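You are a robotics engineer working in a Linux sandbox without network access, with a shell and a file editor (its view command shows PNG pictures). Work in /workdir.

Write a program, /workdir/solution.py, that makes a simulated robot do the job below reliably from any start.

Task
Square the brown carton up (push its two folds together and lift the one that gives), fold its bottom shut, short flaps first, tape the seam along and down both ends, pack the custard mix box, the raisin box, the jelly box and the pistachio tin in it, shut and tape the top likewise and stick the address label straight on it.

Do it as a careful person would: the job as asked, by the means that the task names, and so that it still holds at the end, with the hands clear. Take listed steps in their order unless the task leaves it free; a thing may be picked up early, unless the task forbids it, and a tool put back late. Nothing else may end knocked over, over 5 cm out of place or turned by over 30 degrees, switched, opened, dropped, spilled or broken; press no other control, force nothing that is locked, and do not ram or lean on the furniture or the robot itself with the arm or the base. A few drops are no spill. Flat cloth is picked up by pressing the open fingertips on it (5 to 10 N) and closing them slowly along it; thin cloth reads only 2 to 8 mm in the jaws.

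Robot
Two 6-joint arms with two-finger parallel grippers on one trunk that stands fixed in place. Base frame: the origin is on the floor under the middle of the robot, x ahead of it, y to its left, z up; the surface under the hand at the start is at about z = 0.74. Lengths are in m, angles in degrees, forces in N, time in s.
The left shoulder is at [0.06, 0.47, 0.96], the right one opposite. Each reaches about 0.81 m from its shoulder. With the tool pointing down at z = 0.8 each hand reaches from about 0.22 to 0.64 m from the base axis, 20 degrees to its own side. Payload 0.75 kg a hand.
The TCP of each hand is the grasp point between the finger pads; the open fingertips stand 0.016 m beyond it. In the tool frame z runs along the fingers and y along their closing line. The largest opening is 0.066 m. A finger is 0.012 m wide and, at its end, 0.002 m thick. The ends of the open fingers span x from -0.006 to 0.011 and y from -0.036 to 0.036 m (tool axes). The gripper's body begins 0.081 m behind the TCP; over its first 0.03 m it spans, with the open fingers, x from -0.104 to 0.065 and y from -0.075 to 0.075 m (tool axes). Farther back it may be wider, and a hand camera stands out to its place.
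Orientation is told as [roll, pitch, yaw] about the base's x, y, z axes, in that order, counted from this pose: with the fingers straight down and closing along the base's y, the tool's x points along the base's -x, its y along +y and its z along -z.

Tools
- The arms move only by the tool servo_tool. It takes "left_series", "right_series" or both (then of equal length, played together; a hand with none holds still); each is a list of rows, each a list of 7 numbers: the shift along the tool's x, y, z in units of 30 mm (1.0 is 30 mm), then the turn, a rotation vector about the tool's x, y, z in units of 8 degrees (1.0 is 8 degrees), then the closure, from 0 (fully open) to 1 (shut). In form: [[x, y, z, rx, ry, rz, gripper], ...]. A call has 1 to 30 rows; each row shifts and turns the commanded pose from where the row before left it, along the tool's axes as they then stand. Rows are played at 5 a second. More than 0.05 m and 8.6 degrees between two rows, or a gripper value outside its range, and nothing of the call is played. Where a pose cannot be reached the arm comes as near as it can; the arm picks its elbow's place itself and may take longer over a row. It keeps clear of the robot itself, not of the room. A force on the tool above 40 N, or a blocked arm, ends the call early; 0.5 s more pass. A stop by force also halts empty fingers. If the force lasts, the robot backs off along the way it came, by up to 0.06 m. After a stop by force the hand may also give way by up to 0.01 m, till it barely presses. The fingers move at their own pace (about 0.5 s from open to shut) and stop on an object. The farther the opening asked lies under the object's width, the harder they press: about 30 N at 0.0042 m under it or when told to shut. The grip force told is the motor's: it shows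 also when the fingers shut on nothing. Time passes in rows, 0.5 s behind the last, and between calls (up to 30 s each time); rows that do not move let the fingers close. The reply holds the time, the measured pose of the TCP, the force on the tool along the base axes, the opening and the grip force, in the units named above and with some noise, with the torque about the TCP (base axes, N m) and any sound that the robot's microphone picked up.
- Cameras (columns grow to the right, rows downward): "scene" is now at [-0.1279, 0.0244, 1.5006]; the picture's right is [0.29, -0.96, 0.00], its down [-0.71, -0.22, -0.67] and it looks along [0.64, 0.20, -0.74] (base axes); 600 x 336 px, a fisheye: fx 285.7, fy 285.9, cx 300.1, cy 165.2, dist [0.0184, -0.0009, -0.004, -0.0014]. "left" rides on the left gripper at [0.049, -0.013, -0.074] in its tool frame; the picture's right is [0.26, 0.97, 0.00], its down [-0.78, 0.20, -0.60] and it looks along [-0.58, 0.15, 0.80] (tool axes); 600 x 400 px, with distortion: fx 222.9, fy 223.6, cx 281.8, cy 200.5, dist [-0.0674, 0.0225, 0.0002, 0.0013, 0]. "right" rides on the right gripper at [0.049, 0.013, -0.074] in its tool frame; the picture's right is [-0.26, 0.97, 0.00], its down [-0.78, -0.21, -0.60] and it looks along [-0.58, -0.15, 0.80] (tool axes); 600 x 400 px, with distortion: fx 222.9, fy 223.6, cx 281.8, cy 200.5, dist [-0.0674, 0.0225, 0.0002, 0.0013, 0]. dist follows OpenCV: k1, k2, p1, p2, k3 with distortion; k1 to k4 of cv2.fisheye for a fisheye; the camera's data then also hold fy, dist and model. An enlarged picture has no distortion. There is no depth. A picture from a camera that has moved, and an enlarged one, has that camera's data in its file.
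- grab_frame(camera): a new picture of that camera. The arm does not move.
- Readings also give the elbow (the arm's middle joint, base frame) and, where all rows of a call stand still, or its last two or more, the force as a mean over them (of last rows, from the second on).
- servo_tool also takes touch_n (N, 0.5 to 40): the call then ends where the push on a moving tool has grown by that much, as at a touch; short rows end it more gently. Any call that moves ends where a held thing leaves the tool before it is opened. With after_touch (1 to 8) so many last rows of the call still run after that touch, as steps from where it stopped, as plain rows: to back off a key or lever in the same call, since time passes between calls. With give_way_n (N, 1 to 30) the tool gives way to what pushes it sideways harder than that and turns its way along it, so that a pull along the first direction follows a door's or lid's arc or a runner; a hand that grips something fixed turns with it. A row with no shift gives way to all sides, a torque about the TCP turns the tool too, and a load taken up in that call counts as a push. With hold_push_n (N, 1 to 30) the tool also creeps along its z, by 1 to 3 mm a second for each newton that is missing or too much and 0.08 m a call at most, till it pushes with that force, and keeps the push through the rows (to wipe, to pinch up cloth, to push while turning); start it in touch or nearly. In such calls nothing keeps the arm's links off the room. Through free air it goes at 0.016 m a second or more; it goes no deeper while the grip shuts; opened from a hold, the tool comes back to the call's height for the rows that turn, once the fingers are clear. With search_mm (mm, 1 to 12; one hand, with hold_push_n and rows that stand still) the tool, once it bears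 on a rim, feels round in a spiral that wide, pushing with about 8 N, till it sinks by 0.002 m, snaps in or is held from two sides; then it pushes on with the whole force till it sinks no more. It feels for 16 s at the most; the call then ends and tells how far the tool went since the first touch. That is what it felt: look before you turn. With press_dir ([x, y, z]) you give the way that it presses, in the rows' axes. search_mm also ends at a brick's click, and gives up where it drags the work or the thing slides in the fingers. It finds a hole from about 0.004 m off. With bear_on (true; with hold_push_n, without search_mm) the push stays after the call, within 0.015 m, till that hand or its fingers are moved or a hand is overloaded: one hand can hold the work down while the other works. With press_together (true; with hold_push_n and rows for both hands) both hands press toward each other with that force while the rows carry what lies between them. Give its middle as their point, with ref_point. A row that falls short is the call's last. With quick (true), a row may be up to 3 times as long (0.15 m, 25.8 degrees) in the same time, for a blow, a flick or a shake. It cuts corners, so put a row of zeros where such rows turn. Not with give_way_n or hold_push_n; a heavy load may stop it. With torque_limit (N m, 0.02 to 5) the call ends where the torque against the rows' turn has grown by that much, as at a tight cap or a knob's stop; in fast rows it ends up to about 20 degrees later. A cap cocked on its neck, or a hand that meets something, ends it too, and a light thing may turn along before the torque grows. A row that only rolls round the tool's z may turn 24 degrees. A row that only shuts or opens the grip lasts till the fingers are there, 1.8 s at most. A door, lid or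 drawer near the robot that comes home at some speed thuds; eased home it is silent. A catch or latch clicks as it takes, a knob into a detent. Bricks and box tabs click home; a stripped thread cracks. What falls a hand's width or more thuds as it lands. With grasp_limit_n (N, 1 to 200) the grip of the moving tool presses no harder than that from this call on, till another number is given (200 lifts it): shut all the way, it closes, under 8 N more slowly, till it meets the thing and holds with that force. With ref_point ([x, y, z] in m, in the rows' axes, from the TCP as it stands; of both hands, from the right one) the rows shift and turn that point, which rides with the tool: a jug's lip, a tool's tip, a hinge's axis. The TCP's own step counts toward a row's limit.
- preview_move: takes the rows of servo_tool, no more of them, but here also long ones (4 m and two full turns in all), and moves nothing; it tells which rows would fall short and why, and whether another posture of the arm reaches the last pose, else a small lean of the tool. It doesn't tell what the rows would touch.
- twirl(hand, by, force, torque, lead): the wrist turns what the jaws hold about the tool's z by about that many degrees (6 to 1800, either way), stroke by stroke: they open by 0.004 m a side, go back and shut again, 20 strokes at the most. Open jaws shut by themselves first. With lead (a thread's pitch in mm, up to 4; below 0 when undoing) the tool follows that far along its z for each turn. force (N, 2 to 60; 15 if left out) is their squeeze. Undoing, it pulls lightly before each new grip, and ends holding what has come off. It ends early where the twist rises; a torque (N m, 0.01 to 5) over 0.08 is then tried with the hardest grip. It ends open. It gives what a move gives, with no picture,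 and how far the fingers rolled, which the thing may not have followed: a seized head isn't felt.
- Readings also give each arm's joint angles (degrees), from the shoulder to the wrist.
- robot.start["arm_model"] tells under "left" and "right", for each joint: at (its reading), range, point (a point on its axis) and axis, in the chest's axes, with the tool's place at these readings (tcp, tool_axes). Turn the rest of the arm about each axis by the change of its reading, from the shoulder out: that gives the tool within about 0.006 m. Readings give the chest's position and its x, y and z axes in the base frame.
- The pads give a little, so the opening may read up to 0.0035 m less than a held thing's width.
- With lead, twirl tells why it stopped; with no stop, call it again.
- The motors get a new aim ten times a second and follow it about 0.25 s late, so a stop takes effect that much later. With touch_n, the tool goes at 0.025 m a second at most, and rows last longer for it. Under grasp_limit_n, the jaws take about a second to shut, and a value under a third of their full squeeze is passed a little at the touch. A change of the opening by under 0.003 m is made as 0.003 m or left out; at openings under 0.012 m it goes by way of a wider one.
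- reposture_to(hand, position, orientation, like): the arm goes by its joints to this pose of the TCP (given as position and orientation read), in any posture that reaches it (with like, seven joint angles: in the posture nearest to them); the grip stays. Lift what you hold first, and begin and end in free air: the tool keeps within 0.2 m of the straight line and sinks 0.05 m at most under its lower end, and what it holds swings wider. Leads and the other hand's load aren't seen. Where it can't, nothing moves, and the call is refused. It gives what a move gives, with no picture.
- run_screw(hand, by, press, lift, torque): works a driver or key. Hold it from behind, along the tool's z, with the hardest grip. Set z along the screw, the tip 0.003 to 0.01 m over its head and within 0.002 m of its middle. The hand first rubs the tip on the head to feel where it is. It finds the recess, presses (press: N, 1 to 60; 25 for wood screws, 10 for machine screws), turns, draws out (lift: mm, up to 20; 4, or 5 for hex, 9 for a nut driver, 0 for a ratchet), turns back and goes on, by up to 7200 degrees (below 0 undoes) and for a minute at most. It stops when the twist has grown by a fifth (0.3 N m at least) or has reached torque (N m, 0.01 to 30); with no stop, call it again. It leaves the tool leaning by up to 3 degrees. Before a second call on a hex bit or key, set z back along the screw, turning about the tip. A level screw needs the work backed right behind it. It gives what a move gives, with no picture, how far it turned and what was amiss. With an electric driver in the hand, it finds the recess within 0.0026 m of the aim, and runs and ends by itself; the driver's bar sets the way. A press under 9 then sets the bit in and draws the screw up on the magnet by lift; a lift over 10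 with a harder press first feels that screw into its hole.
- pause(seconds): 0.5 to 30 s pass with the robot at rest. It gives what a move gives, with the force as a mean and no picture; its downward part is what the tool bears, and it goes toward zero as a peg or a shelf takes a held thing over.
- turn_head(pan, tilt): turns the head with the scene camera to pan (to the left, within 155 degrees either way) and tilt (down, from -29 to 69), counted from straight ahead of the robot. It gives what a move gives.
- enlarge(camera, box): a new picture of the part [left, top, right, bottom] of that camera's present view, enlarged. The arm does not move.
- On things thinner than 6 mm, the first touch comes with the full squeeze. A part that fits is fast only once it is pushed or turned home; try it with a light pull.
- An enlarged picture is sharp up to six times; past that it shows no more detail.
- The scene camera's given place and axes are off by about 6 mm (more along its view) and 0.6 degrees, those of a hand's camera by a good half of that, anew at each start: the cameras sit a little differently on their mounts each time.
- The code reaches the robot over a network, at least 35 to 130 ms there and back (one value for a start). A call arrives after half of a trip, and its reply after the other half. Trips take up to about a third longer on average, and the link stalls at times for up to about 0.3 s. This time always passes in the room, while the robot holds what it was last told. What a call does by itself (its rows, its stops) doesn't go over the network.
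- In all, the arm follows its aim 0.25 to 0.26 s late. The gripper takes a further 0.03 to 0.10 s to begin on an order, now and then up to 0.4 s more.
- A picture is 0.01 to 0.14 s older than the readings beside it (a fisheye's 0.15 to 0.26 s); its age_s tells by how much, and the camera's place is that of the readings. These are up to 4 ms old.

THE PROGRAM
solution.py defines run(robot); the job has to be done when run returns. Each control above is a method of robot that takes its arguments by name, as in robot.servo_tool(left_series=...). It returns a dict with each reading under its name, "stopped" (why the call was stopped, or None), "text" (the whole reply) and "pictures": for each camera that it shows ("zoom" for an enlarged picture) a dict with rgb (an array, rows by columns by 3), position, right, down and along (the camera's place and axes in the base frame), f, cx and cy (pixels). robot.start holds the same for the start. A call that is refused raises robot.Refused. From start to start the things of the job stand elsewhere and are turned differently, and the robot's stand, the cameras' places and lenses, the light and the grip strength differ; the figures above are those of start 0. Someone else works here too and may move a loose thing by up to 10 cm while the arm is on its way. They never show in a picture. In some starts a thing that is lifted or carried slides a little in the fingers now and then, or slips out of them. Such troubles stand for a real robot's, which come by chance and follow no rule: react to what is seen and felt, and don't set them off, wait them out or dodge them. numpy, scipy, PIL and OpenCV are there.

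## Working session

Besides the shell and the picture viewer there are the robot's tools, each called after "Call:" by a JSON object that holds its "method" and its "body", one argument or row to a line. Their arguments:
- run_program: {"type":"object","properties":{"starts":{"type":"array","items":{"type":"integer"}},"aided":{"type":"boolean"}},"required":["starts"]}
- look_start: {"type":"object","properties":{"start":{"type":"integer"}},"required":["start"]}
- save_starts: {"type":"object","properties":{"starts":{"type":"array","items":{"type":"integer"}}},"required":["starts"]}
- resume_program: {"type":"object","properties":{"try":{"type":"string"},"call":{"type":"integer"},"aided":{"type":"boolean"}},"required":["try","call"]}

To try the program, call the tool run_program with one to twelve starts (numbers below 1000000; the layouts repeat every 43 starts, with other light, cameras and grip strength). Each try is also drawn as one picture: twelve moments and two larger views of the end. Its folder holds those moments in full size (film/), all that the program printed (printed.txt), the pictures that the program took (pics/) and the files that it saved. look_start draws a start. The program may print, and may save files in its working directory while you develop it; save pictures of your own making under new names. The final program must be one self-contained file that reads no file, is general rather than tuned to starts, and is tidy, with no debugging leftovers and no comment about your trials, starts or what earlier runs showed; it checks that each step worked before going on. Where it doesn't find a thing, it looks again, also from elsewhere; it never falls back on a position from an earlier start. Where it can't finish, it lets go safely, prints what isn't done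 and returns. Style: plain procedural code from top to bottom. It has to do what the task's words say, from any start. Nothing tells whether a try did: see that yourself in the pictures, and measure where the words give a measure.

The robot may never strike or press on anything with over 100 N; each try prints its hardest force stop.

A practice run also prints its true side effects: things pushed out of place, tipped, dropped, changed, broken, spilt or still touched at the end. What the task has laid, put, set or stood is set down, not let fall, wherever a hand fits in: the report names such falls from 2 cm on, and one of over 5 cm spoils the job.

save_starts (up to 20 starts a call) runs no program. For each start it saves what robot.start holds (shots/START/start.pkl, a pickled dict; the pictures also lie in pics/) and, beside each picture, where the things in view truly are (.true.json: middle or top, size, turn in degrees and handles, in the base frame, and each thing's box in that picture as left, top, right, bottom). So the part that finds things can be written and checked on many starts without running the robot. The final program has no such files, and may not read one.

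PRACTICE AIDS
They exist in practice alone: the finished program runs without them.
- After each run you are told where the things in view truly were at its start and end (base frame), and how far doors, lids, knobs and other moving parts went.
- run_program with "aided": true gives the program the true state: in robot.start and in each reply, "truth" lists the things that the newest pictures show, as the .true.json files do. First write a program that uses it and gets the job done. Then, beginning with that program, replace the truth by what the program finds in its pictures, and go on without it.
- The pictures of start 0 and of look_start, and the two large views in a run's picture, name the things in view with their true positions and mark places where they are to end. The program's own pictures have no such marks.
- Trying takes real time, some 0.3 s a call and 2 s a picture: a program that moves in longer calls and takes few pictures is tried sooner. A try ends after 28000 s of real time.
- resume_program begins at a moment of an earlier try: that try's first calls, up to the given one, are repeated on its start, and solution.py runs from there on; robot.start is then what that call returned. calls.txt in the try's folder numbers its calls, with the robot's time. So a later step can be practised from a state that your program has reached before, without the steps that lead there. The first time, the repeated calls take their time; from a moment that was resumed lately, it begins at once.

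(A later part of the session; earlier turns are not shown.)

```bash
cd /workdir && cat s/30_carton.py
```

```text
# ---------------------------------------------------------------- the carton

LENGTH, WIDTH, WALL, FLAP = 0.21, 0.15, 0.106, 0.075
BOTTOM_UP, UPRIGHT, SHUT = WALL + FLAP, WALL + 0.001, 0.003


def carton_shape(numbers, rim, lying=False):
    """The numbers are the place, the shear and the inward angles of the left, right, far and near upper flap.

    A lying carton has its rim towards the robot, and its place is under the middle of that rim.
    """
    middle, along = frame_at(numbers)
    ahead = np.cross(along, Z)
    foot, across, up = (middle + ahead * rim + Z * 0.078, Z, -ahead) if lying else (middle, ahead, Z)
    across = across * cos(numbers[3]) + along * sin(numbers[3])
    shape = [np.array([foot + along * u + across * v + up * w
                       for u in (-0.108, 0.108) for v in (-0.0775, 0.0775) for w in (0.002, rim)])]
    for angle, out, half, side, span, length in zip(
            numbers[4:], (along, -along, across, -across), (0.107, 0.107, 0.077, 0.077),
            (across, across, along, along), (0.0715, 0.0715, 0.103, 0.103), (0.073, 0.073, 0.079, 0.079)):
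        shape.append(np.array([foot + up * rim + out * half + side * span * s + (up * cos(angle) - out * sin(angle)) * r
                               for s in (-1, 1) for r in (0, length)]))
    return [('brown', corners) for corners in shape]


def find_carton(*guesses):
    """The carton, as the best fitting guess of (place, rim, flaps, lying); `flaps` is empty when it is shut."""
    def model(place, rim, flaps, lying):
        return (lambda numbers: carton_shape(numbers, rim + SHUT * (len(flaps) == 0), lying), vec(*place, 0, *flaps),
                [0.01, 0.01, 5, 10 if lying and rim == BOTTOM_UP else 3] + [10] * len(flaps))

    best = guesses[0]
    if len(guesses) > 1:
        best = max(guesses, key=lambda guess: match('scene', *model(*guess), 0.13, guess[0][2] + TURNS)[1])
    (shape_at, guess, spread), (_, rim, flaps, lying) = model(*best), best
    numbers = find('carton', shape_at, guess, spread, least=0.58)
    centre, along = frame_at(numbers)
    state['heap'] = (centre, 0.2, 0.16) if lying else (centre, 0.17, rim + FLAP * bool(len(flaps)))
    state['guesses'] = [(numbers[:3], rim, numbers[4:], lying)]
    state['box'] = {'centre': centre, 'along': along, 'rim': rim, 'place': numbers[:3], 'shear': numbers[3],
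                    'flaps': numbers[4:], 'open': (numbers[6:] < 45).any(), 'lying': lying, 'shape': shape_at(numbers)}
    return state['box']


def expect(place, rim, flaps=(0, 0, 0, 0), lying=False):
    """Notes how the next deed should leave the carton."""
    state['guesses'].append((place, rim, flaps, lying))


def find_again():
    """The carton, as it was last seen or as it is expected."""
    return find_carton(*state['guesses'])


def check_unmoved(what, shape):
    if not lies_at([close_up(grab('scene'), shape)], shape):
        raise RuntimeError(f'the {what} is no longer where it was')


def leaning(towards, degrees, x):
    """Tool axes with the fingers down and the hand leaning towards a level direction."""
    return tool_axes(-Z * cos(degrees) - towards * sin(degrees), x)


def find_flat(near):
    """Place of the flat carton, with its heading pointing away from the printed wall."""
    place = find_thing('carton', near)
    picture = close_up(grab('scene'), flat_shape(place))
    middle, along = frame_at(place, TABLE + 0.008)
    u, v = np.meshgrid(np.arange(0.05, 0.15, 0.001), np.arange(-0.035, 0.035, 0.001))
    walls = [sample(picture['value'], project(picture, middle + side * along * u[..., None] + np.cross(along, Z) * v[..., None]))
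             for side in (-1, 1)]
    ink = [np.nanmean(np.abs(np.diff(np.log(wall + 0.02)))) for wall in walls]
    print('ink', np.round(ink, 4))
    place = place + vec(0, 0, 180 * (ink[1] > ink[0]))
    return measure([picture], flat_shape, place, (0.01, 0.01, 5))[0]


def carry_flat(place, goal):
    """Takes the flat carton between the fingertips, by two opposite edges, and slides it towards the goal."""
    turn = wrap(goal[2] - place[2])
    quarters = np.round((90 - np.clip(turn / 2, -40, 40) - place[2]) / 90)
    first, half = wrap(place[2] + 90 * quarters), 0.13 if quarters % 2 else 0.18
    turn = np.clip(first + turn, 42, 138) - first
    shift = np.append(goal[:2] - place[:2], turn)
    at_thin_fold = {0: 'left', 2: 'right'}.get(quarters % 4)
    aside = np.clip(0.27 - place[0] + half * abs(cos(first)) + 0.03, 0, 0.07)

    def hands(share, out=0.0, up=0.0, force=0.0):
        middle, across = frame_at(vec(*place[:2], first) + shift * share, TABLE + up)
        ahead = np.cross(across, Z)
        poses = {hand: in_reach(hand, middle + ahead * aside + across * SIDE[hand] * (half + 0.002 + out)
                                + Z * (0.002 if hand == at_thin_fold else 0.005), tool_axes(-Z, -ahead)) for hand in HANDS}
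        return dict(poses, push={hand: -across * SIDE[hand] * force - Z * 2.5 * (hand == at_thin_fold and up == 0) for hand in HANDS})

    arms['left']['grip'] = arms['right']['grip'] = 1.0
    swing(**hands(0, 0.012, 0.12))
    move(**hands(0, 0.012, 0.025), speed=0.02)
    settle(*HANDS)
    if lies_at([close_up(grab('scene'), flat_shape(place))], flat_shape(place)):
        move(**hands(0, 0.012), speed=0.008, free=False)
        for share in np.linspace(0, 1, 2 + int(abs(turn) / 15)):
            move(**hands(share, force=6), speed=0.008, turn=3, free=False)
            brief(f'carry {share:.1f} {T("back wall")["centre"]} {T("inside")["yaw"]}')
            if np.linalg.norm(read_pose('left')[0] - read_pose('right')[0]) < 2 * half - 0.008:
                break
        move(**hands(share, 0.012), speed=0.006, free=False)
    move(shifted('left', Z * 0.14), shifted('right', Z * 0.14), speed=0.02)


def goods_edge():
    return min(shape_of(name, state['places'][name])[0][1][:, 1].min() for name in GOODS)


def fold_travel(place):
    """How far the left fold has to go to the right while the carton rises, to leave the left hand room."""
    middle, along = frame_at(place)
    return np.clip((middle + along * 0.18)[1] - min(-0.04, goods_edge() - 0.175), 0.03, 0.125)


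def room_at(place):
    """The least gap that the flat carton and the hands at its folds would have at that place."""
    middle, along = frame_at(place)
    solids = [corners[::len(corners) // 16 + 1] for name in (*GOODS, 'tape gun') for _, corners in shape_of(name, state['places'][name])]
    points = np.vstack([np.linspace(corners[:, None], corners[None], 5).reshape(-1, 3) for corners in solids]) - middle
    u, v = points @ along, np.abs(points @ np.cross(along, Z))
    gaps = [np.maximum(np.abs(u - centre) - length, v - width).min() for centre, length, width in ((-0.04, 0.29, 0.03), (0.01, 0.2, 0.14))]
    foot = middle + along * (0.18 - fold_travel(place))
    return min(*gaps, 0.712 - np.linalg.norm((foot - shoulder('left'))[:2]))


def lay_ready():
    """Brings the flat carton to where both hands can work on it. Gives its place."""
    goal = max((vec(x, y, angle) for x in np.arange(0.36, 0.42, 0.01) for y in np.arange(-0.26, -0.04, 0.01) for angle in range(81, 104, 4)),
               key=lambda place: min(room_at(place), 0.018) - np.abs(place - (0.395, -0.12, 93)) @ (0.03, 0.01, 0.0002))
    place = state['places']['carton']
    for _ in range(7):
        place = find_flat(place)
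        print('flat', place, room_at(place), 'goal', goal, room_at(goal))
        if (np.abs(wrap(place - goal)) < (0.025, 0.04, 11)).all() and room_at(place) > min(room_at(goal), 0.014) - 0.009:
            return place
        if np.linalg.norm(place[:2] - shoulder('left')[:2]) > 0.86:
            place = shove('right', place, (0.36, 0.26), 0.1)
        else:
            carry_flat(place, goal)
            park(*HANDS)
            place = goal
    raise RuntimeError('the flat carton cannot be brought into place')


def at_folds(place, angle, force=0.0, share=0.0, left_tilt=22, right_tilt=35, level=0.009, out=0.0, up=0.0):
    """The hands at the folds of the tube that has risen by that angle; the right fold lies between the parted fingers."""
    middle, along = frame_at(place)
    ahead = np.cross(along, Z)
    foot = middle + along * (0.18 - fold_travel(place) * share)
    rise = (Z * sin(angle) - along * cos(angle)) * np.interp(angle, (30, 55), (0, 0.008))
    fold = foot - along * (LENGTH + WIDTH * cos(angle)) + Z * (np.interp(angle, (9, 45), (level, 0.006)) + WIDTH * sin(angle))
    parted = (along * cos(right_tilt) + Z * sin(right_tilt)) * 0.012
    return {'left': in_reach('left', foot + rise + along * (0.002 + out) + Z * (0.001 + up), leaning(along, left_tilt, -ahead)),
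            'right': (fold + parted - along * out + Z * up, leaning(-along, right_tilt, -ahead)),
            'push': {'left': -along * min(force, 15) - Z * (2 + 0.17 * force) * (angle < 25 and up == 0),
                     'right': unit(foot - fold) * force}}


def squeeze(place, angle, force, *details, **more):
    """Pushes the folds together, and gives how far apart the hands are then."""
    move(**at_folds(place, angle, force, *details, **more), speed=0.008 if angle else 0.004, free=False)
    span = np.linalg.norm(read_pose('left')[0] - read_pose('right')[0])
    LAST.clear(); brief(f'sq {angle} {force} w={wall()} span={span*1000:.0f}/{np.linalg.norm(arms["left"]["aim"][0] - arms["right"]["aim"][0])*1000:.0f}')
    if angle < 50 and force > 5 and span < np.linalg.norm(arms['left']['aim'][0] - arms['right']['aim'][0]) - 0.014:
        raise RuntimeError('a fingertip has slipped off its fold')
    return span


def lift_fold(place):
    """Pushes the folds of the flat carton together and lifts the right one, harder and at other heights till it gives."""
    along = frame_at(place)[1]
    for level, force in ((0.008, 20), (0.01, 22), (0.007, 24)):
        move(**at_folds(place, 0, level=level, out=0.011), speed=0.008, free=False)
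        squeeze(place, 0, 3, level=level)
        flat = squeeze(place, 0, force, level=level)
        squeeze(place, 9, force, level=level)
        squeeze(place, 20, force - 3, level=level)
        if squeeze(place, 30, 12, 0, 22, 40, level) < flat - 0.003:
            return
        move(shifted('left', along * 0.012), shifted('right', -along * 0.03), speed=0.008, free=False)
    raise RuntimeError('the fold does not give')


def square_up(place):
    """Raises the tube between the two hands and bends it past square, so that it stays."""
    middle, along = frame_at(place)
    ahead, corner = np.cross(along, Z), middle + along * (0.18 - fold_travel(place) - LENGTH) + Z * 0.004
    risen = place[3] if len(place) > 3 else 0

    def lean_on(angle, force):
        tips = corner + WIDTH * (Z * sin(angle) - along * cos(angle)) + (along * cos(15) + Z * sin(15)) * 0.012
        move(right=(tips, leaning(-along, 15, -ahead)), speed=0.01, push={'right': unit(along * 0.2 - Z) * force}, free=False)
        brief(f'lean {angle} w={wall()}')

    arms['left']['grip'], arms['right']['grip'] = 1.0, 0.7
    swing(**at_folds(place, risen, out=0.011, up=0.15))
    move(**at_folds(place, risen, out=0.011, up=0.018))
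    check_unmoved('carton', flat_shape(place))
    if risen:
        move(**at_folds(place, risen - 3, out=0.011), speed=0.008, free=False)
        squeeze(place, risen - 3, 3, 0, 22, 40)
    else:
        lift_fold(place)
    for stage in ((30, 6, 0, 22, 40), (45, 6, 0.1, 22, 45), (54, 4, 0.45, 24, 48), (62, 4, 0.75, 30, 50), (75, 3, 0.95, 44, 50),
                  (90, 3, 1, 46, 40), (96, 3, 1, 46, 30)):
        if stage[0] > (risen or 30):
            squeeze(place, *stage)
    lean_on(98, 14)
    move(left=[shifted('left', along * 0.06 + Z * 0.08),
               in_reach('left', corner + along * 0.41 + Z * 0.25, leaning(along, 22, -ahead))], speed=0.02)
    for angle, force in ((110, 10), (122, 6), (134, 5)):
        lean_on(angle, force)
    pause(10)
    for angle in (120, 105, 97):
        lean_on(angle, 1)
    move(right=shifted('right', Z * 0.03), speed=0.008)
    move(right=shifted('right', Z * 0.1))


def stand_up(box, goal):
    """Takes the open carton by the long flap that ends up on the far side, and stands it at the goal."""
    along, ahead = box['along'], np.cross(box['along'], Z)
    turn = wrap(goal[2] - box['place'][2])
    middle, goal_along = frame_at(goal)
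    last_edge = middle - np.cross(goal_along, Z) * WIDTH / 2
    if box['lying']:
        first_edge = box['centre'] + along * WIDTH / 2 * sin(box['shear']) + ahead * box['rim']
        stages = [(angle, 1 - cos(angle), min(1, angle / 60), lift)
                  for angle, lift in zip(range(0, 91, 10), (0, 0, 0.005, 0.01, 0.012, 0.012, 0.012, 0.012, 0.01, 0.006))]
    else:
        first_edge = box['centre'] - ahead * WIDTH / 2
        stages = [(90, 0, 0, 0), (90, 0, 0, 0.006), (90, 1, 1, 0.006)]

    def grasp(angle, shifted_by, turned_by, lift, back=0.0):
        side = rot(Z, turn * turned_by) @ along
        tube = rot(side, angle) @ np.column_stack([np.cross(side, Z), side, Z])
        hinge = first_edge + (last_edge - first_edge) * shifted_by + tube @ vec(-box['rim'], 0, WIDTH + 0.005)
        fingers = rot(side, max(18, angle + 2)) @ np.cross(side, Z)
        return hinge + Z * lift - fingers * (0.019 + back), tool_axes(fingers, -side)

    arms['right']['grip'] = 0.0
    swing(right=grasp(*stages[0][:3], 0.1 * box['lying'], 0.095))
    move(right=grasp(*stages[0], 0.095), speed=0.02)
    check_unmoved('carton', box['shape'])
    move(right=grasp(*stages[0]), speed=0.015)
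    pinch_card('right')
    move(right=[grasp(*stage) for stage in stages[1:]], speed=0.015, turn=5)
    move(right=grasp(90, 1, 1, -0.002), speed=0.004, free=False)
    jaws(right=0)
    move(right=shifted('right', Z * 0.09), speed=0.02)


def pinch_card(hand):
    jaws(**{hand: 1}, grasp_limit_n=200)
    brief(f'pinch {read_gap(hand)}')
    if not 0.0012 < read_gap(hand) < 0.006:
        raise RuntimeError('the fingers have missed the flap')


def box_point(box, u, v, z):
    """A point by its place along the seam, across it and over the rim."""
    return box['centre'] + box['along'] * u + np.cross(box['along'], Z) * v + Z * (box['rim'] + z)


def gap_offset(box):
    """How far the gap between the short flaps lies to the left of the right hand, seen by the edge of the flap under it."""
    picture, lengths, widths = grab('right'), np.arange(-0.04, 0, 0.0005), np.arange(-0.035, -0.015, 0.002)
    points = read_pose('right')[0] + box['along'] * lengths[:, None, None] + np.cross(box['along'], Z) * widths[:, None]
    card = sample(np.log(picture['value'] + 0.03) + likeness(picture, 'brown'), project(picture, points)).mean(1)
    fall = -5 * ndimage.gaussian_filter1d(card, 2, order=1, mode='nearest')
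    print('  gap', round(lengths[fall.argmax()] * 1000 + 31, 1), round(fall.max(), 2))
    offset = lengths[fall.argmax()] + 0.031
    if not fall.max() > 0.4 or offset < -0.0047:
        raise RuntimeError('the right short flap has slipped from under the finger')
    return offset


def fold_short_flaps(box):
    """Folds both short flaps in at once, and leaves the open right hand on the two of them."""
    along = box['along']
    ahead = np.cross(along, Z)
    aside = rot(Z, 4) @ along

    def left(angle, radius, v=0.0, out=0.0):
        u = LENGTH / 2 + 0.005 * cos(angle) - radius * sin(angle) + out
        return box_point(box, u, v, radius * cos(angle) - 0.002), leaning(aside, 55, -aside)

    def right(angle, v=0.0, out=0.0, radius=0.064):
        u = 0.033 - LENGTH / 2 - 0.003 * cos(angle) + (radius + 0.003) * sin(angle) - out
        return box_point(box, u, v, radius * cos(angle) - 0.002), tool_axes(-Z, -ahead)

    arms['left']['grip'], arms['right']['grip'] = 1.0, 0.0
    swing(left(0, 0.13, out=0.03), right(0, out=0.025, radius=0.13))
    check_unmoved('carton', box['shape'])
    move(left(0, 0.06, out=0.02), right(0, out=0.02), speed=0.015)
    settle(*HANDS)
    for left_angle, radius, right_angle, v in ((0, 0.06, 0, 0), (20, 0.06, 20, 0), (45, 0.056, 40, 0), (70, 0.05, 55, 0.015),
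                                               (99, 0.045, 70, 0.03), (100, 0.045, 94, 0.03)):
        force = 3.0 * (left_angle > 0)
        move(left(left_angle, radius, -v), right(right_angle, v), speed=0.006, free=False,
             push={'left': (-along * cos(left_angle) - Z * sin(left_angle)) * force * 1.2,
                   'right': (along * cos(right_angle) - Z * sin(right_angle)) * force})
        brief(f'{left_angle} {fl(box)}')
    for deeper, enough in ((0, 0.0017), (2, 0.0022), (5, 0.0032), (8, 0.0042), (8, 0.0042)):
        offset = gap_offset(box)
        if offset < enough:
            break
        move(left=left(100 + deeper, 0.045, -0.03), speed=0.004, free=False, push={'left': arms['left']['push']})
        move(right=shifted('right', along * max(0.002, offset - 0.001)), speed=0.004, free=False, push={'right': -Z * 3})
    else:
        raise RuntimeError('the fingers do not reach from one short flap to the other')
    move(left=[shifted('left', along * 0.01 + Z * 0.03), shifted('left', along * 0.09 + Z * 0.06)], speed=0.015)
    brief(fl(box))


def over_seam(box, z):
    """The right hand with one fingertip over each long flap."""
    return box_point(box, -0.005, 0, z), leaning(-box['along'], 15, box['along'])


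def fold_long_flaps(box):
    """Turns the near flap over the short ones, folds the far one and leaves the open right hand on the seam."""
    along = box['along']
    ahead = np.cross(along, Z)

    def pinch(angle, back=0.0):
        up = Z * cos(angle) + ahead * sin(angle)
        fingers = -up * cos(75) - along * sin(75)
        return box_point(box, 0.064, -WIDTH / 2 - 0.002, 0) + up * 0.046 - fingers * back, tool_axes(fingers, -up)

    def far(angle, radius, lean, out=0.0):
        tip = box_point(box, -0.005, WIDTH / 2 + 0.004 - radius * sin(angle) + out, radius * cos(angle) + 0.002 * sin(angle))
        return tip - (ahead * cos(lean) - Z * sin(lean)) * 0.033, rot(along, lean) @ over_seam(box, 0)[1]

    arms['left']['grip'] = 0.0
    far_open, near_open = box['flaps'][2:]
    swing(left=pinch(near_open, 0.08), flipped=['left'])
    settle('left')
    move(left=pinch(near_open), speed=0.015)
    pinch_card('left')
    for first, last in ((near_open, 36), (36, 56)):
        move(left=[pinch(angle) for angle in np.linspace(first, last, 5)], turn=4, free=False)
        brief(f'near {last} {fl(box)}')
        if np.linalg.norm(read_pose('left')[0] - arms['left']['aim'][0]) > 0.0095:
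            raise RuntimeError('a short flap is in the way of the long one')
    move(right=[shifted('right', Z * 0.11), far(far_open, 0.1, 0, 0.02), far(far_open, 0.06, 15, 0.02)], speed=0.02)
    brief(fl(box))
    for angle, radius, lean in ((far_open, 0.06, 15), (far_open / 2 + 8, 0.06, 15), (15, 0.062, 15), (30, 0.062, 15), (42, 0.062, 15), (52, 0.057, 8)):
        force = (-ahead * cos(angle) - Z * sin(angle)) * 6.2 * (angle > far_open)
        move(arms['left']['aim'], far(angle, radius, lean), speed=0.006, free=False,
             push={'left': -force * vec(1, 1, 0) - Z * 6, 'right': force - Z * 2 * (angle > 10)})
        LAST.clear(); brief(f'{angle} {fl(box)}')
    move(arms['left']['aim'], over_seam(box, 0.034), speed=0.006, free=False, push={'right': -Z * 8 - ahead * 3, 'left': ahead * 2})
    LAST.clear(); brief(fl(box))
    jaws(left=0.65)
    move(left=pinch(52, 0.1), speed=0.015)
    brief(fl(box))


def take_over_seam(box):
    """The right hand presses both long flaps shut; then the open left hand holds them down instead."""
    def astride(z, out=0.0):
        return box_point(box, 0.07 + out, 0, z), leaning(box['along'], 42, box['along'])

    move(right=over_seam(box, 0.003), speed=0.006, free=False, push={'right': -Z * 11})
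    brief(fl(box))
    arms['left']['grip'] = 0.0
    swing(left=astride(0.06, 0.06))
    move(left=astride(0.02), speed=0.02)
    move(left=astride(0.003), speed=0.006, free=False, push={'left': -Z * 14})
    arms['left']['holds'] = 'flaps'
    move(right=shifted('right', Z * 0.01), speed=0.005, free=False)
    move(right=shifted('right', Z * 0.06 - box['along'] * 0.04), speed=0.02)


def slide(box, goal):
    """Slides the standing carton between the open hands, each astride one of two opposite corners."""
    turn = wrap(goal[2] - box['place'][2])
    height = box['rim'] - 0.035

    def hands(share, out=0.0, up=0.0, force=0.0):
        along = rot(Z, turn * share) @ box['along']
        middle = box['centre'] + (frame_at(goal)[0] - box['centre']) * share + Z * (height + up)
        corner = along * 0.11 + np.cross(along, Z) * 0.077
        way = rot(Z, -45) @ along
        tips = corner + way * (out - 0.033)
        return {'left': in_reach('left', middle + tips + way * out + along * up, leaning(way, 55, way)),
                'right': in_reach('right', middle - tips, leaning(-way, 17, -way)),
                'push': {'left': -unit(corner) * force, 'right': unit(corner) * force}}

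    arms['left']['grip'] = arms['right']['grip'] = 0.0
    swing(**hands(0, 0.023, 0.07))
    check_unmoved('carton', box['shape'])
    move(**hands(0, 0.023), speed=0.02)
    move(**hands(0, force=3), speed=0.008, free=False)
    for share in (0.25, 0.5, 0.75, 1):
        move(**hands(share, force=3), speed=0.01, turn=3, free=False, wait=int(share))
        brief(fl(box))
    move(**hands(1, 0.023), speed=0.012, free=False)
    move(**hands(1, 0.023, 0.07))


def tip_over(box):
    """Lays the carton on its far wall: the left hand presses its foot down, the right one leads its near top edge."""
    along = box['along']
    ahead = np.cross(along, Z)
    foot = box['centre'] + ahead * 0.077

    def astride(angle, back=0.0):
        skew = 30 + angle * 0.38
        tips = ahead * (0.033 * cos(skew) - 0.154) + Z * (0.185 - 0.033 * sin(skew)) - along * 0.015
        lean = rot(along, angle - skew)
        return in_reach('right', foot + rot(along, angle) @ tips + lean @ Z * (0.002 + back), lean @ leaning(-along, 50, along))

    def press(angle, up=0.0):
        tip = along * 0.025 - ahead * 0.018 + Z * (0.185 + up)
        return in_reach('left', foot + rot(along, angle) @ tip, leaning(along, 45, along))

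    arms['left']['grip'], arms['right']['grip'] = 0.85, 0.0
    swing(press(0, 0.05), astride(0, 0.07))
    check_unmoved('carton', box['shape'])
    move(press(0, 0.015), astride(0, 0.01), speed=0.01)
    move(left=press(0), speed=0.005, free=False, push={'left': -Z * 6})
    for angle in (6, 12, 18, 24):
        move(press(angle), astride(angle), speed=0.006, free=False, wait=0,
             push={'left': rot(along, angle) @ -Z * (6 - angle / 8)})
    move(left=[press(24, 0.03), shifted('left', along * 0.15 + Z * 0.08 - ahead * 0.06)], speed=0.02)
    for angle in range(30, 91, 10):
        move(right=astride(angle), speed=0.01, turn=4, free=False, wait=0)
    move(right=shifted('right', Z * 0.05 + ahead * 0.01), speed=0.01)
    move(right=shifted('right', Z * 0.04 - ahead * 0.12))


def spread_flaps(box):
    """Bends both long flaps outwards, so that a hand fits between them."""
    along = box['along']
    ahead = np.cross(along, Z)

    def hands(angle, inside=0.0, up=0.0, force=0.0):
        v, z = WIDTH / 2 - 0.004 + 0.06 * sin(angle) - inside, 0.06 * cos(angle) + 0.003 * sin(angle) + up
        return {'left': (box_point(box, 0.066 + up, v, z), leaning(along, 43, along)),
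                'right': (box_point(box, 0.06, -v, z), leaning(-along, 20, along)),
                'push': {hand: (ahead * SIDE[hand] * cos(angle) - Z * sin(angle)) * force for hand in HANDS}}

    arms['left']['grip'] = arms['right']['grip'] = 1.0
    swing(**hands(0, 0.02, 0.06))
    check_unmoved('carton', box['shape'])
    move(**hands(0, 0.02), speed=0.015)
    for angle in (0, 20, 40, 58):
        move(**hands(angle, force=3 * (angle > 0)), speed=0.008, free=False)
        brief(f'{angle} {fl(box)}')
    pause(8)
    move(**hands(25, 0.02), speed=0.01, free=False)
    move(**hands(25, 0.02, 0.08))
    brief(fl(box))
```

```bash
cd /workdir && cat s/70_job.py && cat s/27_room.py && cat dbg.py && cat x/k.py x/a.py x/q.py && cat b.py
```

```text
# ---------------------------------------------------------------- the job

BENCH, TIPPING = vec(0.375, -0.21, 122), vec(0.295, -0.17, 94)
AJAR = (80, 80, 72, 72)


def bring_to(goal):
    """Finds the carton and, unless it stands there, takes it to the goal."""
    for _ in range(4):
        box = find_again()
        if not box['lying'] and (np.abs(wrap(box['place'] - goal)) < (0.018, 0.018, 6)).all():
            brief('stands ' + fl(box))
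            return box
        expect(goal, box['rim'], box['flaps'])
        if box['open']:
            stand_up(box, goal)
        else:
            slide(box, goal)
        park(*HANDS)
    raise RuntimeError('the carton cannot be brought into place')


def find_tube(near):
    """Place of the carton and the angle by which it has risen."""
    spread, headings = (0.01, 0.01, 5, 10), near[2] + TURNS
    guess = max((match('scene', flat_shape, vec(*near[:3], angle), spread, 0.15, headings) for angle in range(2, 100, 18)),
                key=lambda found: found[1])[0]
    return find('carton', flat_shape, guess, spread, least=0.55)


def open_carton():
    place = find_tube(state['places']['carton']) if state['tried_folds'] else vec(0, 0, 0, 0)
    if place[3] < 8:
        place = lay_ready()
    state['places']['carton'], state['tried_folds'] = place[:3], True
    middle, along = frame_at(place)
    if len(place) == 3 or place[3] < 78:
        square_up(place)
        park(*HANDS)
        middle = middle - along * fold_travel(place)
    rim = middle + along * 0.075 - np.cross(along, Z) * WALL / 2
    if abs(find_carton((vec(*rim[:2], heading(along)), BOTTOM_UP, (0, 0, 0, 0), True))['shear']) > 14:
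        raise RuntimeError('the carton has not stayed square')
    brief('lying ' + fl('bottom'))


def shut_flaps():
    """Folds the flaps, and leaves the left hand holding them down."""
    box = bring_to(BENCH)
    if box['open']:
        fold_short_flaps(box)
        expect(box['place'], box['rim'], (55, 55, 0, 0))
        expect(box['place'], box['rim'], AJAR)
        fold_long_flaps(box)
    else:
        arms['right']['grip'] = 0.0
        swing(right=over_seam(box, FLAP + 0.005), wait=3)
    take_over_seam(box)
    park('right')
    box = find_carton((box['place'], box['rim'], (), False))
    expect(box['place'], box['rim'], AJAR)
    return box


def shut_and_tape():
    right_fallen_gun()
    if not state['fresh_tape']:
        box = shut_flaps()
        take_gun()
        tape_right_end(box)
        hold_corner(box)
        tape_left_end(box)
        put_gun_back()
        back_off('left', 0.05)
        release('left')
    elif not is_home(state['places']['tape gun']):
        take_gun()
        put_gun_back()
    park(*HANDS)
    box = find_carton((state['box']['place'], state['box']['rim'], (), False))
    state['fresh_tape'] = False
    if not is_taped(box, 0.044 if state['strips'].count(box['rim']) < 2 else 0.028):
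        raise RuntimeError('the tape leaves part of the seam bare')
    brief('sealed ' + fl(state['box']))


def turn_over():
    if not find_again()['lying']:
        box = bring_to(off_edge(TIPPING))
        rim = box['centre'] + np.cross(box['along'], Z) * 0.105
        expect(vec(*rim[:2], box['place'][2]), UPRIGHT, lying=True)
        tip_over(box)
        park(*HANDS)
        if not find_again()['lying']:
            raise RuntimeError('the carton has not tipped over')
    brief('tipped ' + fl('top'))


def make_ready_for_packing():
    box = bring_to(BENCH)
    spread_flaps(box)
    park(*HANDS)
    if find_carton((box['place'], UPRIGHT, (-5, 0, -20, -27), False))['flaps'][2:].max() > -8:
        raise RuntimeError('the long flaps do not stay open')


def fetch_label():
    """Takes the label, with the carton drawn nearer where the feeder stands behind it."""
    place = find('label', label_shape, vec(0.53, 0.05, 0), reach=0.35)
    end, along = frame_at(place)
    bring_to(BENCH if (end - along * 0.12)[1] > -0.03 else off_edge(TIPPING))
    take_label(place)


def label_carton():
    hand, skew = state['label']
    if arms[hand]['holds']:
        stick_label(find_again(), hand, skew)
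    check_label(find_again())
    print(lab())


def put_board_back():
    if state['board'] is None:
        return
    home = state['board'][0]
    bring_to(vec(0.34, max(home[1] - 0.228, -0.29), 94))
    for _ in range(4):
        place = state['board'][1] = find_board(state['board'][1], 0.05)
        if place[1] < home[1] + 0.03:
            return
        state['board'][1] = shove('left', place, BOARD_SIZE, place[1] - home[1] - 0.01, 0.004)
    raise RuntimeError('the board does not go back to its place')


def let_go(hand):
    """Sets down what the hand holds, but for the label, or notes where it was lost, and draws the hand back."""
    aim_at_reading(hand)
    holds, (x, y, z) = arms[hand]['holds'], arms[hand]['aim'][0]
    if holds in (*GOODS, 'tape gun'):
        jaws(**{hand: 1})
    if holds == 'label':
        move(**{hand: shifted(hand, Z * 0.05)}, speed=0.01)
    elif holds == 'tape gun' and read_gap(hand) > 0.008:
        move(right=shifted(hand, Z * max(0.01, GUN_WAY[2] + 0.05 - z)), speed=0.015)
        put_gun_back()
    elif holds in GOODS:
        move(**{hand: shifted(hand, Z * max(0.01, TABLE + (0.24 if y < -0.08 else 0.1) - z))}, speed=0.015)
        if read_gap(hand) > 0.012:
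            hand_over(hand, holds)
        else:
            release(hand)
            state['goods'][holds] = vec(x, y, 0, TABLE)
            state['dropped'].add(holds)
    else:
        release(hand, min(arms[hand]['grip'], 0.65))
        back_off(hand, 0.03)
        move(**{hand: shifted(hand, Z * 0.02)})


def attempt(name, step, *details):
    """Does a step, and tells whether it got through without trouble."""
    try:
        step(*details)
        return True
    except (RuntimeError, state['robot'].Refused) as trouble:
        print(f'TROUBLE [{CALL[0]}] {name}: {trouble}', where())
        return False


def put_down_here(hand):
    """Lowers what the hand still holds till it meets something, and lets go of it."""
    aim_at_reading(hand)
    approach(hand, shifted(hand, Z * (TABLE + 0.015 - arms[hand]['aim'][0][2])))
    place, holds = read_pose(hand)[0], arms[hand]['holds']
    release(hand)
    if holds in GOODS:
        state['goods'][holds] = vec(*place[:2], 0, TABLE)
        state['dropped'].add(holds)
    move(**{hand: shifted(hand, Z * 0.06)}, speed=0.015)


def recover():
    """Frees both hands and moves them aside; tells whether that worked."""
    for hand in HANDS[::-1]:
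        if not any(attempt(f'draw the {hand} hand back', let_go, hand) for _ in range(3)) and arms[hand]['holds']:
            attempt(f'empty the {hand} hand', put_down_here, hand)
    if any(arms[hand]['holds'] not in (None, 'label') for hand in HANDS):
        return False
    if any(attempt('move the arms aside', park, *HANDS) for _ in range(2)):
        for hand in HANDS:
            attempt(f'steady the {hand} arm', reposture, hand, arms[hand]['joints'])
    return True


def achieve(name, step, *details):
    """Does a step, and begins it anew where it goes wrong."""
    for _ in range(6):
        if attempt(name, step, *details):
            return True
        if not recover():
            break
    return False


STEPS = [('find the things', survey), ('make room', make_room), ('square the carton up', open_carton),
         ('shut and tape the bottom', shut_and_tape), ('turn the carton over', turn_over),
         ('stand the carton open', make_ready_for_packing), *[('pack the ' + name, pack, name) for name in GOODS],
         ('shut and tape the top', shut_and_tape), ('take the label', fetch_label), ('stick the label on', label_carton),
         ('leave the board in its place', put_board_back)]


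def run(robot):
    wake_up(robot)
    for number, step in enumerate(STEPS):
        if not achieve(*step):
            for hand in HANDS:
                if arms[hand]['holds']:
                    attempt(f'empty the {hand} hand', put_down_here, hand)
            attempt('move the arms aside', park, *HANDS)
            print('Not done:', '; '.join(name for name, *_ in STEPS[number:]))
            return
    print('Done: the carton is packed, taped and labelled.')
# ---------------------------------------------------------------- making room

def shove(hand, place, size, distance, level=0.0):
    """Pushes a flat thing towards the other hand, with both open fingertips at its edge. Gives where it should be then.

    The fingertips glide on the table, or at the given level over it.
    """
    quarters = int(np.round((90 - place[2]) / 90))
    middle, way = frame_at(place + vec(0, 0, 90 * quarters + 90 + 90 * SIDE[hand]))

    def tips(travel, up=0.002 + level):
        return {hand: in_reach(hand, middle + way * (travel - size[quarters % 2] / 2 - 0.006) + Z * up, tool_axes(-Z, -way))}

    arms[hand]['grip'] = 0.0
    swing(**tips(-0.016, 0.11))
    move(**tips(-0.016, 0.02), speed=0.015)
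    settle(hand)
    for travel in (-0.016, distance + 0.004):
        move(**tips(travel), speed=0.008, free=False, push={hand: -Z * 2 * (level == 0)})
    move(**tips(distance - 0.015, 0.008), speed=0.008, free=False)
    move(**tips(distance - 0.015, 0.11), speed=0.02)
    park(hand)
    return place + vec(*way[:2], 0) * distance


def find_board(guess, reach, turns=TURNS / 2):
    for more in (0, 0.08):
        picture = enlarge(grab('scene'), frame_at(guess)[0], 0.18 + reach + more)
        place = spot(picture, board_shape, guess, reach + more, guess[2] + turns)
        if place is not None:
            print('board', place)
            return place
    raise RuntimeError('the board is not to be seen')


def make_room():
    """Where the board with the goods lies in front of the robot, pushes it to the left."""
    for _ in range(3):
        middle = vec(*np.mean([state['places'][name][:2] for name in GOODS], 0), 0)
        if middle[1] > 0.07:
            return
        place = find_board(middle, 0.012, np.arange(0, 180, 3))
        room = table_goes_on(frame_at(place)[0] + Y * 0.14, Y, 0.06) + 0.07
        print('room', room)
        goal = shove('right', place, BOARD_SIZE, min(0.125 - place[1], room))
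        state['board'] = [place if state['board'] is None else state['board'][0], goal]
        for name in GOODS:
            state['places'][name] = find_thing(name, state['places'][name] + goal - place)
            state['goods'][name] = np.append(state['places'][name], BOARD)
    raise RuntimeError('the board cannot be pushed aside')

# ======== debugging layer
import pickle, traceback, copy
np.set_printoptions(precision=4, suppress=True, linewidth=220)
_log=open('log.txt','w'); _dat=open('dat.pkl','wb'); TR={}; CALL=[0]
def print(*a):
    _log.write(' '.join(str(x) for x in a)+'\n'); _log.flush()
class Spy:
    def __init__(s,r): s.r=r; s.start=r.start; s.Refused=r.Refused; s.take(r.start)
    def take(s,r):
        if 'truth' in r: TR.update({t['name']:t for t in r['truth']})
    def __getattr__(s,n):
        def f(**k):
            dump()
            r=getattr(s.r,n)(**k); CALL[0]+=1; s.take(r)
            short=[(a,b) for a,b in r.items() if 'out of reach' in a]
            if short: print('SHORT',CALL[0],short)
            if r.get('stopped'): print('STOP',CALL[0],r['stopped'][:110])
            std=('heard','right joints','left joints','time_s','left_','right_','chest','head','pictures','text','truth','stopped','taken')
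            o={a:b for a,b in r.items() if not a.startswith(std+('stops so far',))}
            if o and n!='enlarge': print('   R',CALL[0],str(o)[:200])
            return r
        return f
def dump():
    if 'reply' in state:
        keep={k:v for k,v in state.items() if k not in('robot','reply') and not k.startswith('pic')}
        pickle.dump((CALL[0],copy.deepcopy(arms),{k:v for k,v in state['reply'].items() if k not in('pictures','text','arm_model')},dict(TR),keep),_dat); _dat.flush()
LAST={}
def ints(v): return ','.join(str(int(round(x))) for x in v)
def brief(tag='',*quiet):
    if quiet: return
    s=f'[{CALL[0]}] {tag}'
    for h in HANDS:
        p,R=read_pose(h); c=arms[h]['aim']
        if np.linalg.norm(LAST.get(h,0)-c[0])>1e-4: s+=f' |{h[0]} '+ints((p-Z*TABLE)*1000)+' e'+ints((p-c[0])*1000)+' F'+ints(read_force(h))
        LAST[h]=c[0]
    print(s)
def T(n=''): return TR['brown carton'+(' '+n if n else '')]
def has(n): return 'brown carton '+n in TR
def wall():
    for n,t in TR.items():
        if 'wall' in n: return t['now'] if 'back' not in n else round(180-t['now'],1)
def fl(w='bottom'):
    if isinstance(w,dict): w='top' if w['rim']<.15 else 'bottom'
    if not has('inside'): return ''
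    return ' '.join(f"{n[0]}={T(n+f' {w} flap')['now']:.0f}" for n in('left','right','front','back') if has(n+f' {w} flap'))+f" w={wall()} c={ints(vec(*T('inside')['top'])*1000)} {T('inside')['yaw']:.0f}"
def truebox():
    t=T('inside'); u=vec(-cos(t['yaw']),-sin(t['yaw']),0); u*=np.sign(u[1]); c=vec(*t['top']); c[2]=TABLE
    return c+u*(-.075*cos(wall())),u,np.cross(u,Z)
def tr(*names):
    for n,t in TR.items():
        if not names or any(x in n for x in names): print('   T',{k:v for k,v in t.items() if k not in('box','shut_open','moves')})
def shot(point,half=70,cam='scene'):
    p=grab(cam); return enlarge(p,point,half/p['f']*np.linalg.norm(point-p['position']))
def restore():
    if 'SAVED' in globals():
        a,k,t=pickle.loads(bytes.fromhex(SAVED)); [arms[h].update(a[h]) for h in a]; state.update(k)
        for n,v in t.items(): TR.setdefault(n,v)
        if state.get('gun_home') is None: state.pop('gun_home',None)
def tbox(rim):
    c,u,_=truebox(); return dict(centre=c,along=u,rim=rim)

NSEEN=[0]
def seen(p,shape_at,numbers,share,count):
    shape=shape_at(numbers); im=p['rgb'].copy(); f,n=contour(p,shape,4)
    if f:
        for u,v in project(p,contour_points(shape,f)): cv2.circle(im,(int(round(u)),int(round(v))),1,(0,255,255),-1)
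    NSEEN[0]+=1; cv2.imwrite(f'seen_{NSEEN[0]:02}.jpg',im[...,::-1]); numbers=np.array(numbers)
    print(f'[{CALL[0]}] seen {NSEEN[0]} {p["camera"]}',ints(numbers[:2]*1000),np.round(numbers[2:],1),f'{share:.2f}',count)

def gun_note(tag):
    if 'red tape gun' not in TR or 'box' not in state: return brief(tag)
    t=TR['red tape gun']; c=vec(*t['centre']); d=unit(c-vec(*t['handles'][0])); P,R=read_pose('right'); hint=R@held_gun(state['gun'])[1][:,2]; best=None
    for a in np.arange(0,360,.5):
        n=rot(d,a)@unit(np.cross(d,X+Y*.1)); gx=rot(n,-10.3)@d
        e=abs(np.degrees(np.arccos(np.clip(n[2],-1,1)))-t['tilt'])+2*(1-n@hint)+abs(wrap(heading(gx)-t['yaw'],180))*.02
        if best is None or e<best[0]: best=(e,np.column_stack([gx,np.cross(n,gx),n]))
    M=best[1]; b,u,a=truebox(); o=c+M@(ROLLER*(1,1,0))-b-Z*state['box']['rim']; e=P-arms['right']['aim'][0]; E=np.array([u,a,Z])
    print(f"[{CALL[0]}] {tag} true={ints(E@o*1000)} dR={ints(rotvec((R@held_gun(state['gun'])[1]).T@M))} c={ints(b[:2]*1000)}")
def read_force(hand): return vec(*state['reply'][hand + '_force'])
def box_axes(box): return np.array([box['along'],np.cross(box['along'],Z),Z])
def gun_truth():
    if 'red tape gun' not in TR: return 'unseen'
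    t=TR['red tape gun']; d=vec(*t['centre'])-vec(*t['handles'][0])
    return f"c={ints(vec(*t['centre'])*1000)} yaw={t['yaw']} tilt={t['tilt']} hd={heading(d):.0f} hz={t['handles'][0][2]}"
def where(): return '<'.join(f'{f.name}:{f.lineno}' for f in traceback.extract_tb(__import__('sys').exc_info()[2])[::-1][:5])
def inbox(n):
    t=TR[n]; c,u,a=truebox(); o=vec(*t['centre'])-c; return f"IN {n[:4]} uvz={ints(vec(o@u,o@a,o[2])*1000)} yaw={wrap(t['yaw']-heading(u),180):.0f} tilt={t.get('tilt')}"
def lab():
    t=TR['address label']; c,u,a=truebox(); o=vec(*t['centre'])-c
    return f"LAB uvz={ints(vec(o@u,o@a,o[2])*1000)} yaw={wrap(t['yaw']-heading(u),90):.0f} tilt={t.get('tilt')} z={t['foot_top_z']} c={ints(c[:2]*1000)}"
def stages(a=0,b=99):
    for i,s in list(enumerate(STEPS))[a:b]:
        print(f'== {i} {s[0]} [{CALL[0]}] t={state["reply"]["time_s"]}')
        if not achieve(*s): print('GAVE UP'); return
    print(f'== END [{CALL[0]}] t={state["reply"]["time_s"]}'); state['keep']=True
def main(): stages()
def main(): stages(11)
#!/usr/bin/env python3
"""b.py EXPERIMENT [RUN CALL]: build solution.py; CALL counts as in the log of that run; prints the resume arguments"""
import sys,glob,pickle,os,re
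def rundir(n): return glob.glob(f"/workdir/runs/{n}" if "_" in n else f"/workdir/runs/{int(n):03d}_*")[0]
def load(n):
    f=open(rundir(n)+'/dat.pkl','rb'); o=[]
    while True:
        try: o.append(pickle.load(f))
        except EOFError: return o
def offset(n):
    m=re.search(r'^BASE=(\d+)',open(rundir(n)+'/solution.py').read(),re.M); return int(m.group(1)) if m else 0
def sources(): return ''.join(open(f).read()+'\n\n' for f in sorted(glob.glob('/workdir/s/*.py')))
if __name__=='__main__':
    src=sources()+open('dbg.py').read()
    for f in sys.argv[1].split(','): src+=open('x/'+f+'.py').read()
    if len(sys.argv)>2:
        assert int(sys.argv[3])<=load(sys.argv[2])[-1][0], 'beyond the end'
        d=[x for x in load(sys.argv[2]) if x[0]<=int(sys.argv[3])][-1]; base=offset(sys.argv[2])+int(sys.argv[3])
        src+=f"\nBASE={base}\nSAVED='{pickle.dumps((d[1],d[4],d[3])).hex()}'\n"; pickle.dump(d,open('/tmp/from.pkl','wb'))
        print('resume',os.path.basename(rundir(sys.argv[2])),base)
    elif os.path.exists('/tmp/from.pkl'): os.remove('/tmp/from.pkl')
    src+=open('tail.py').read(); compile(src,'s','exec'); open('solution.py','w').write(src)
```

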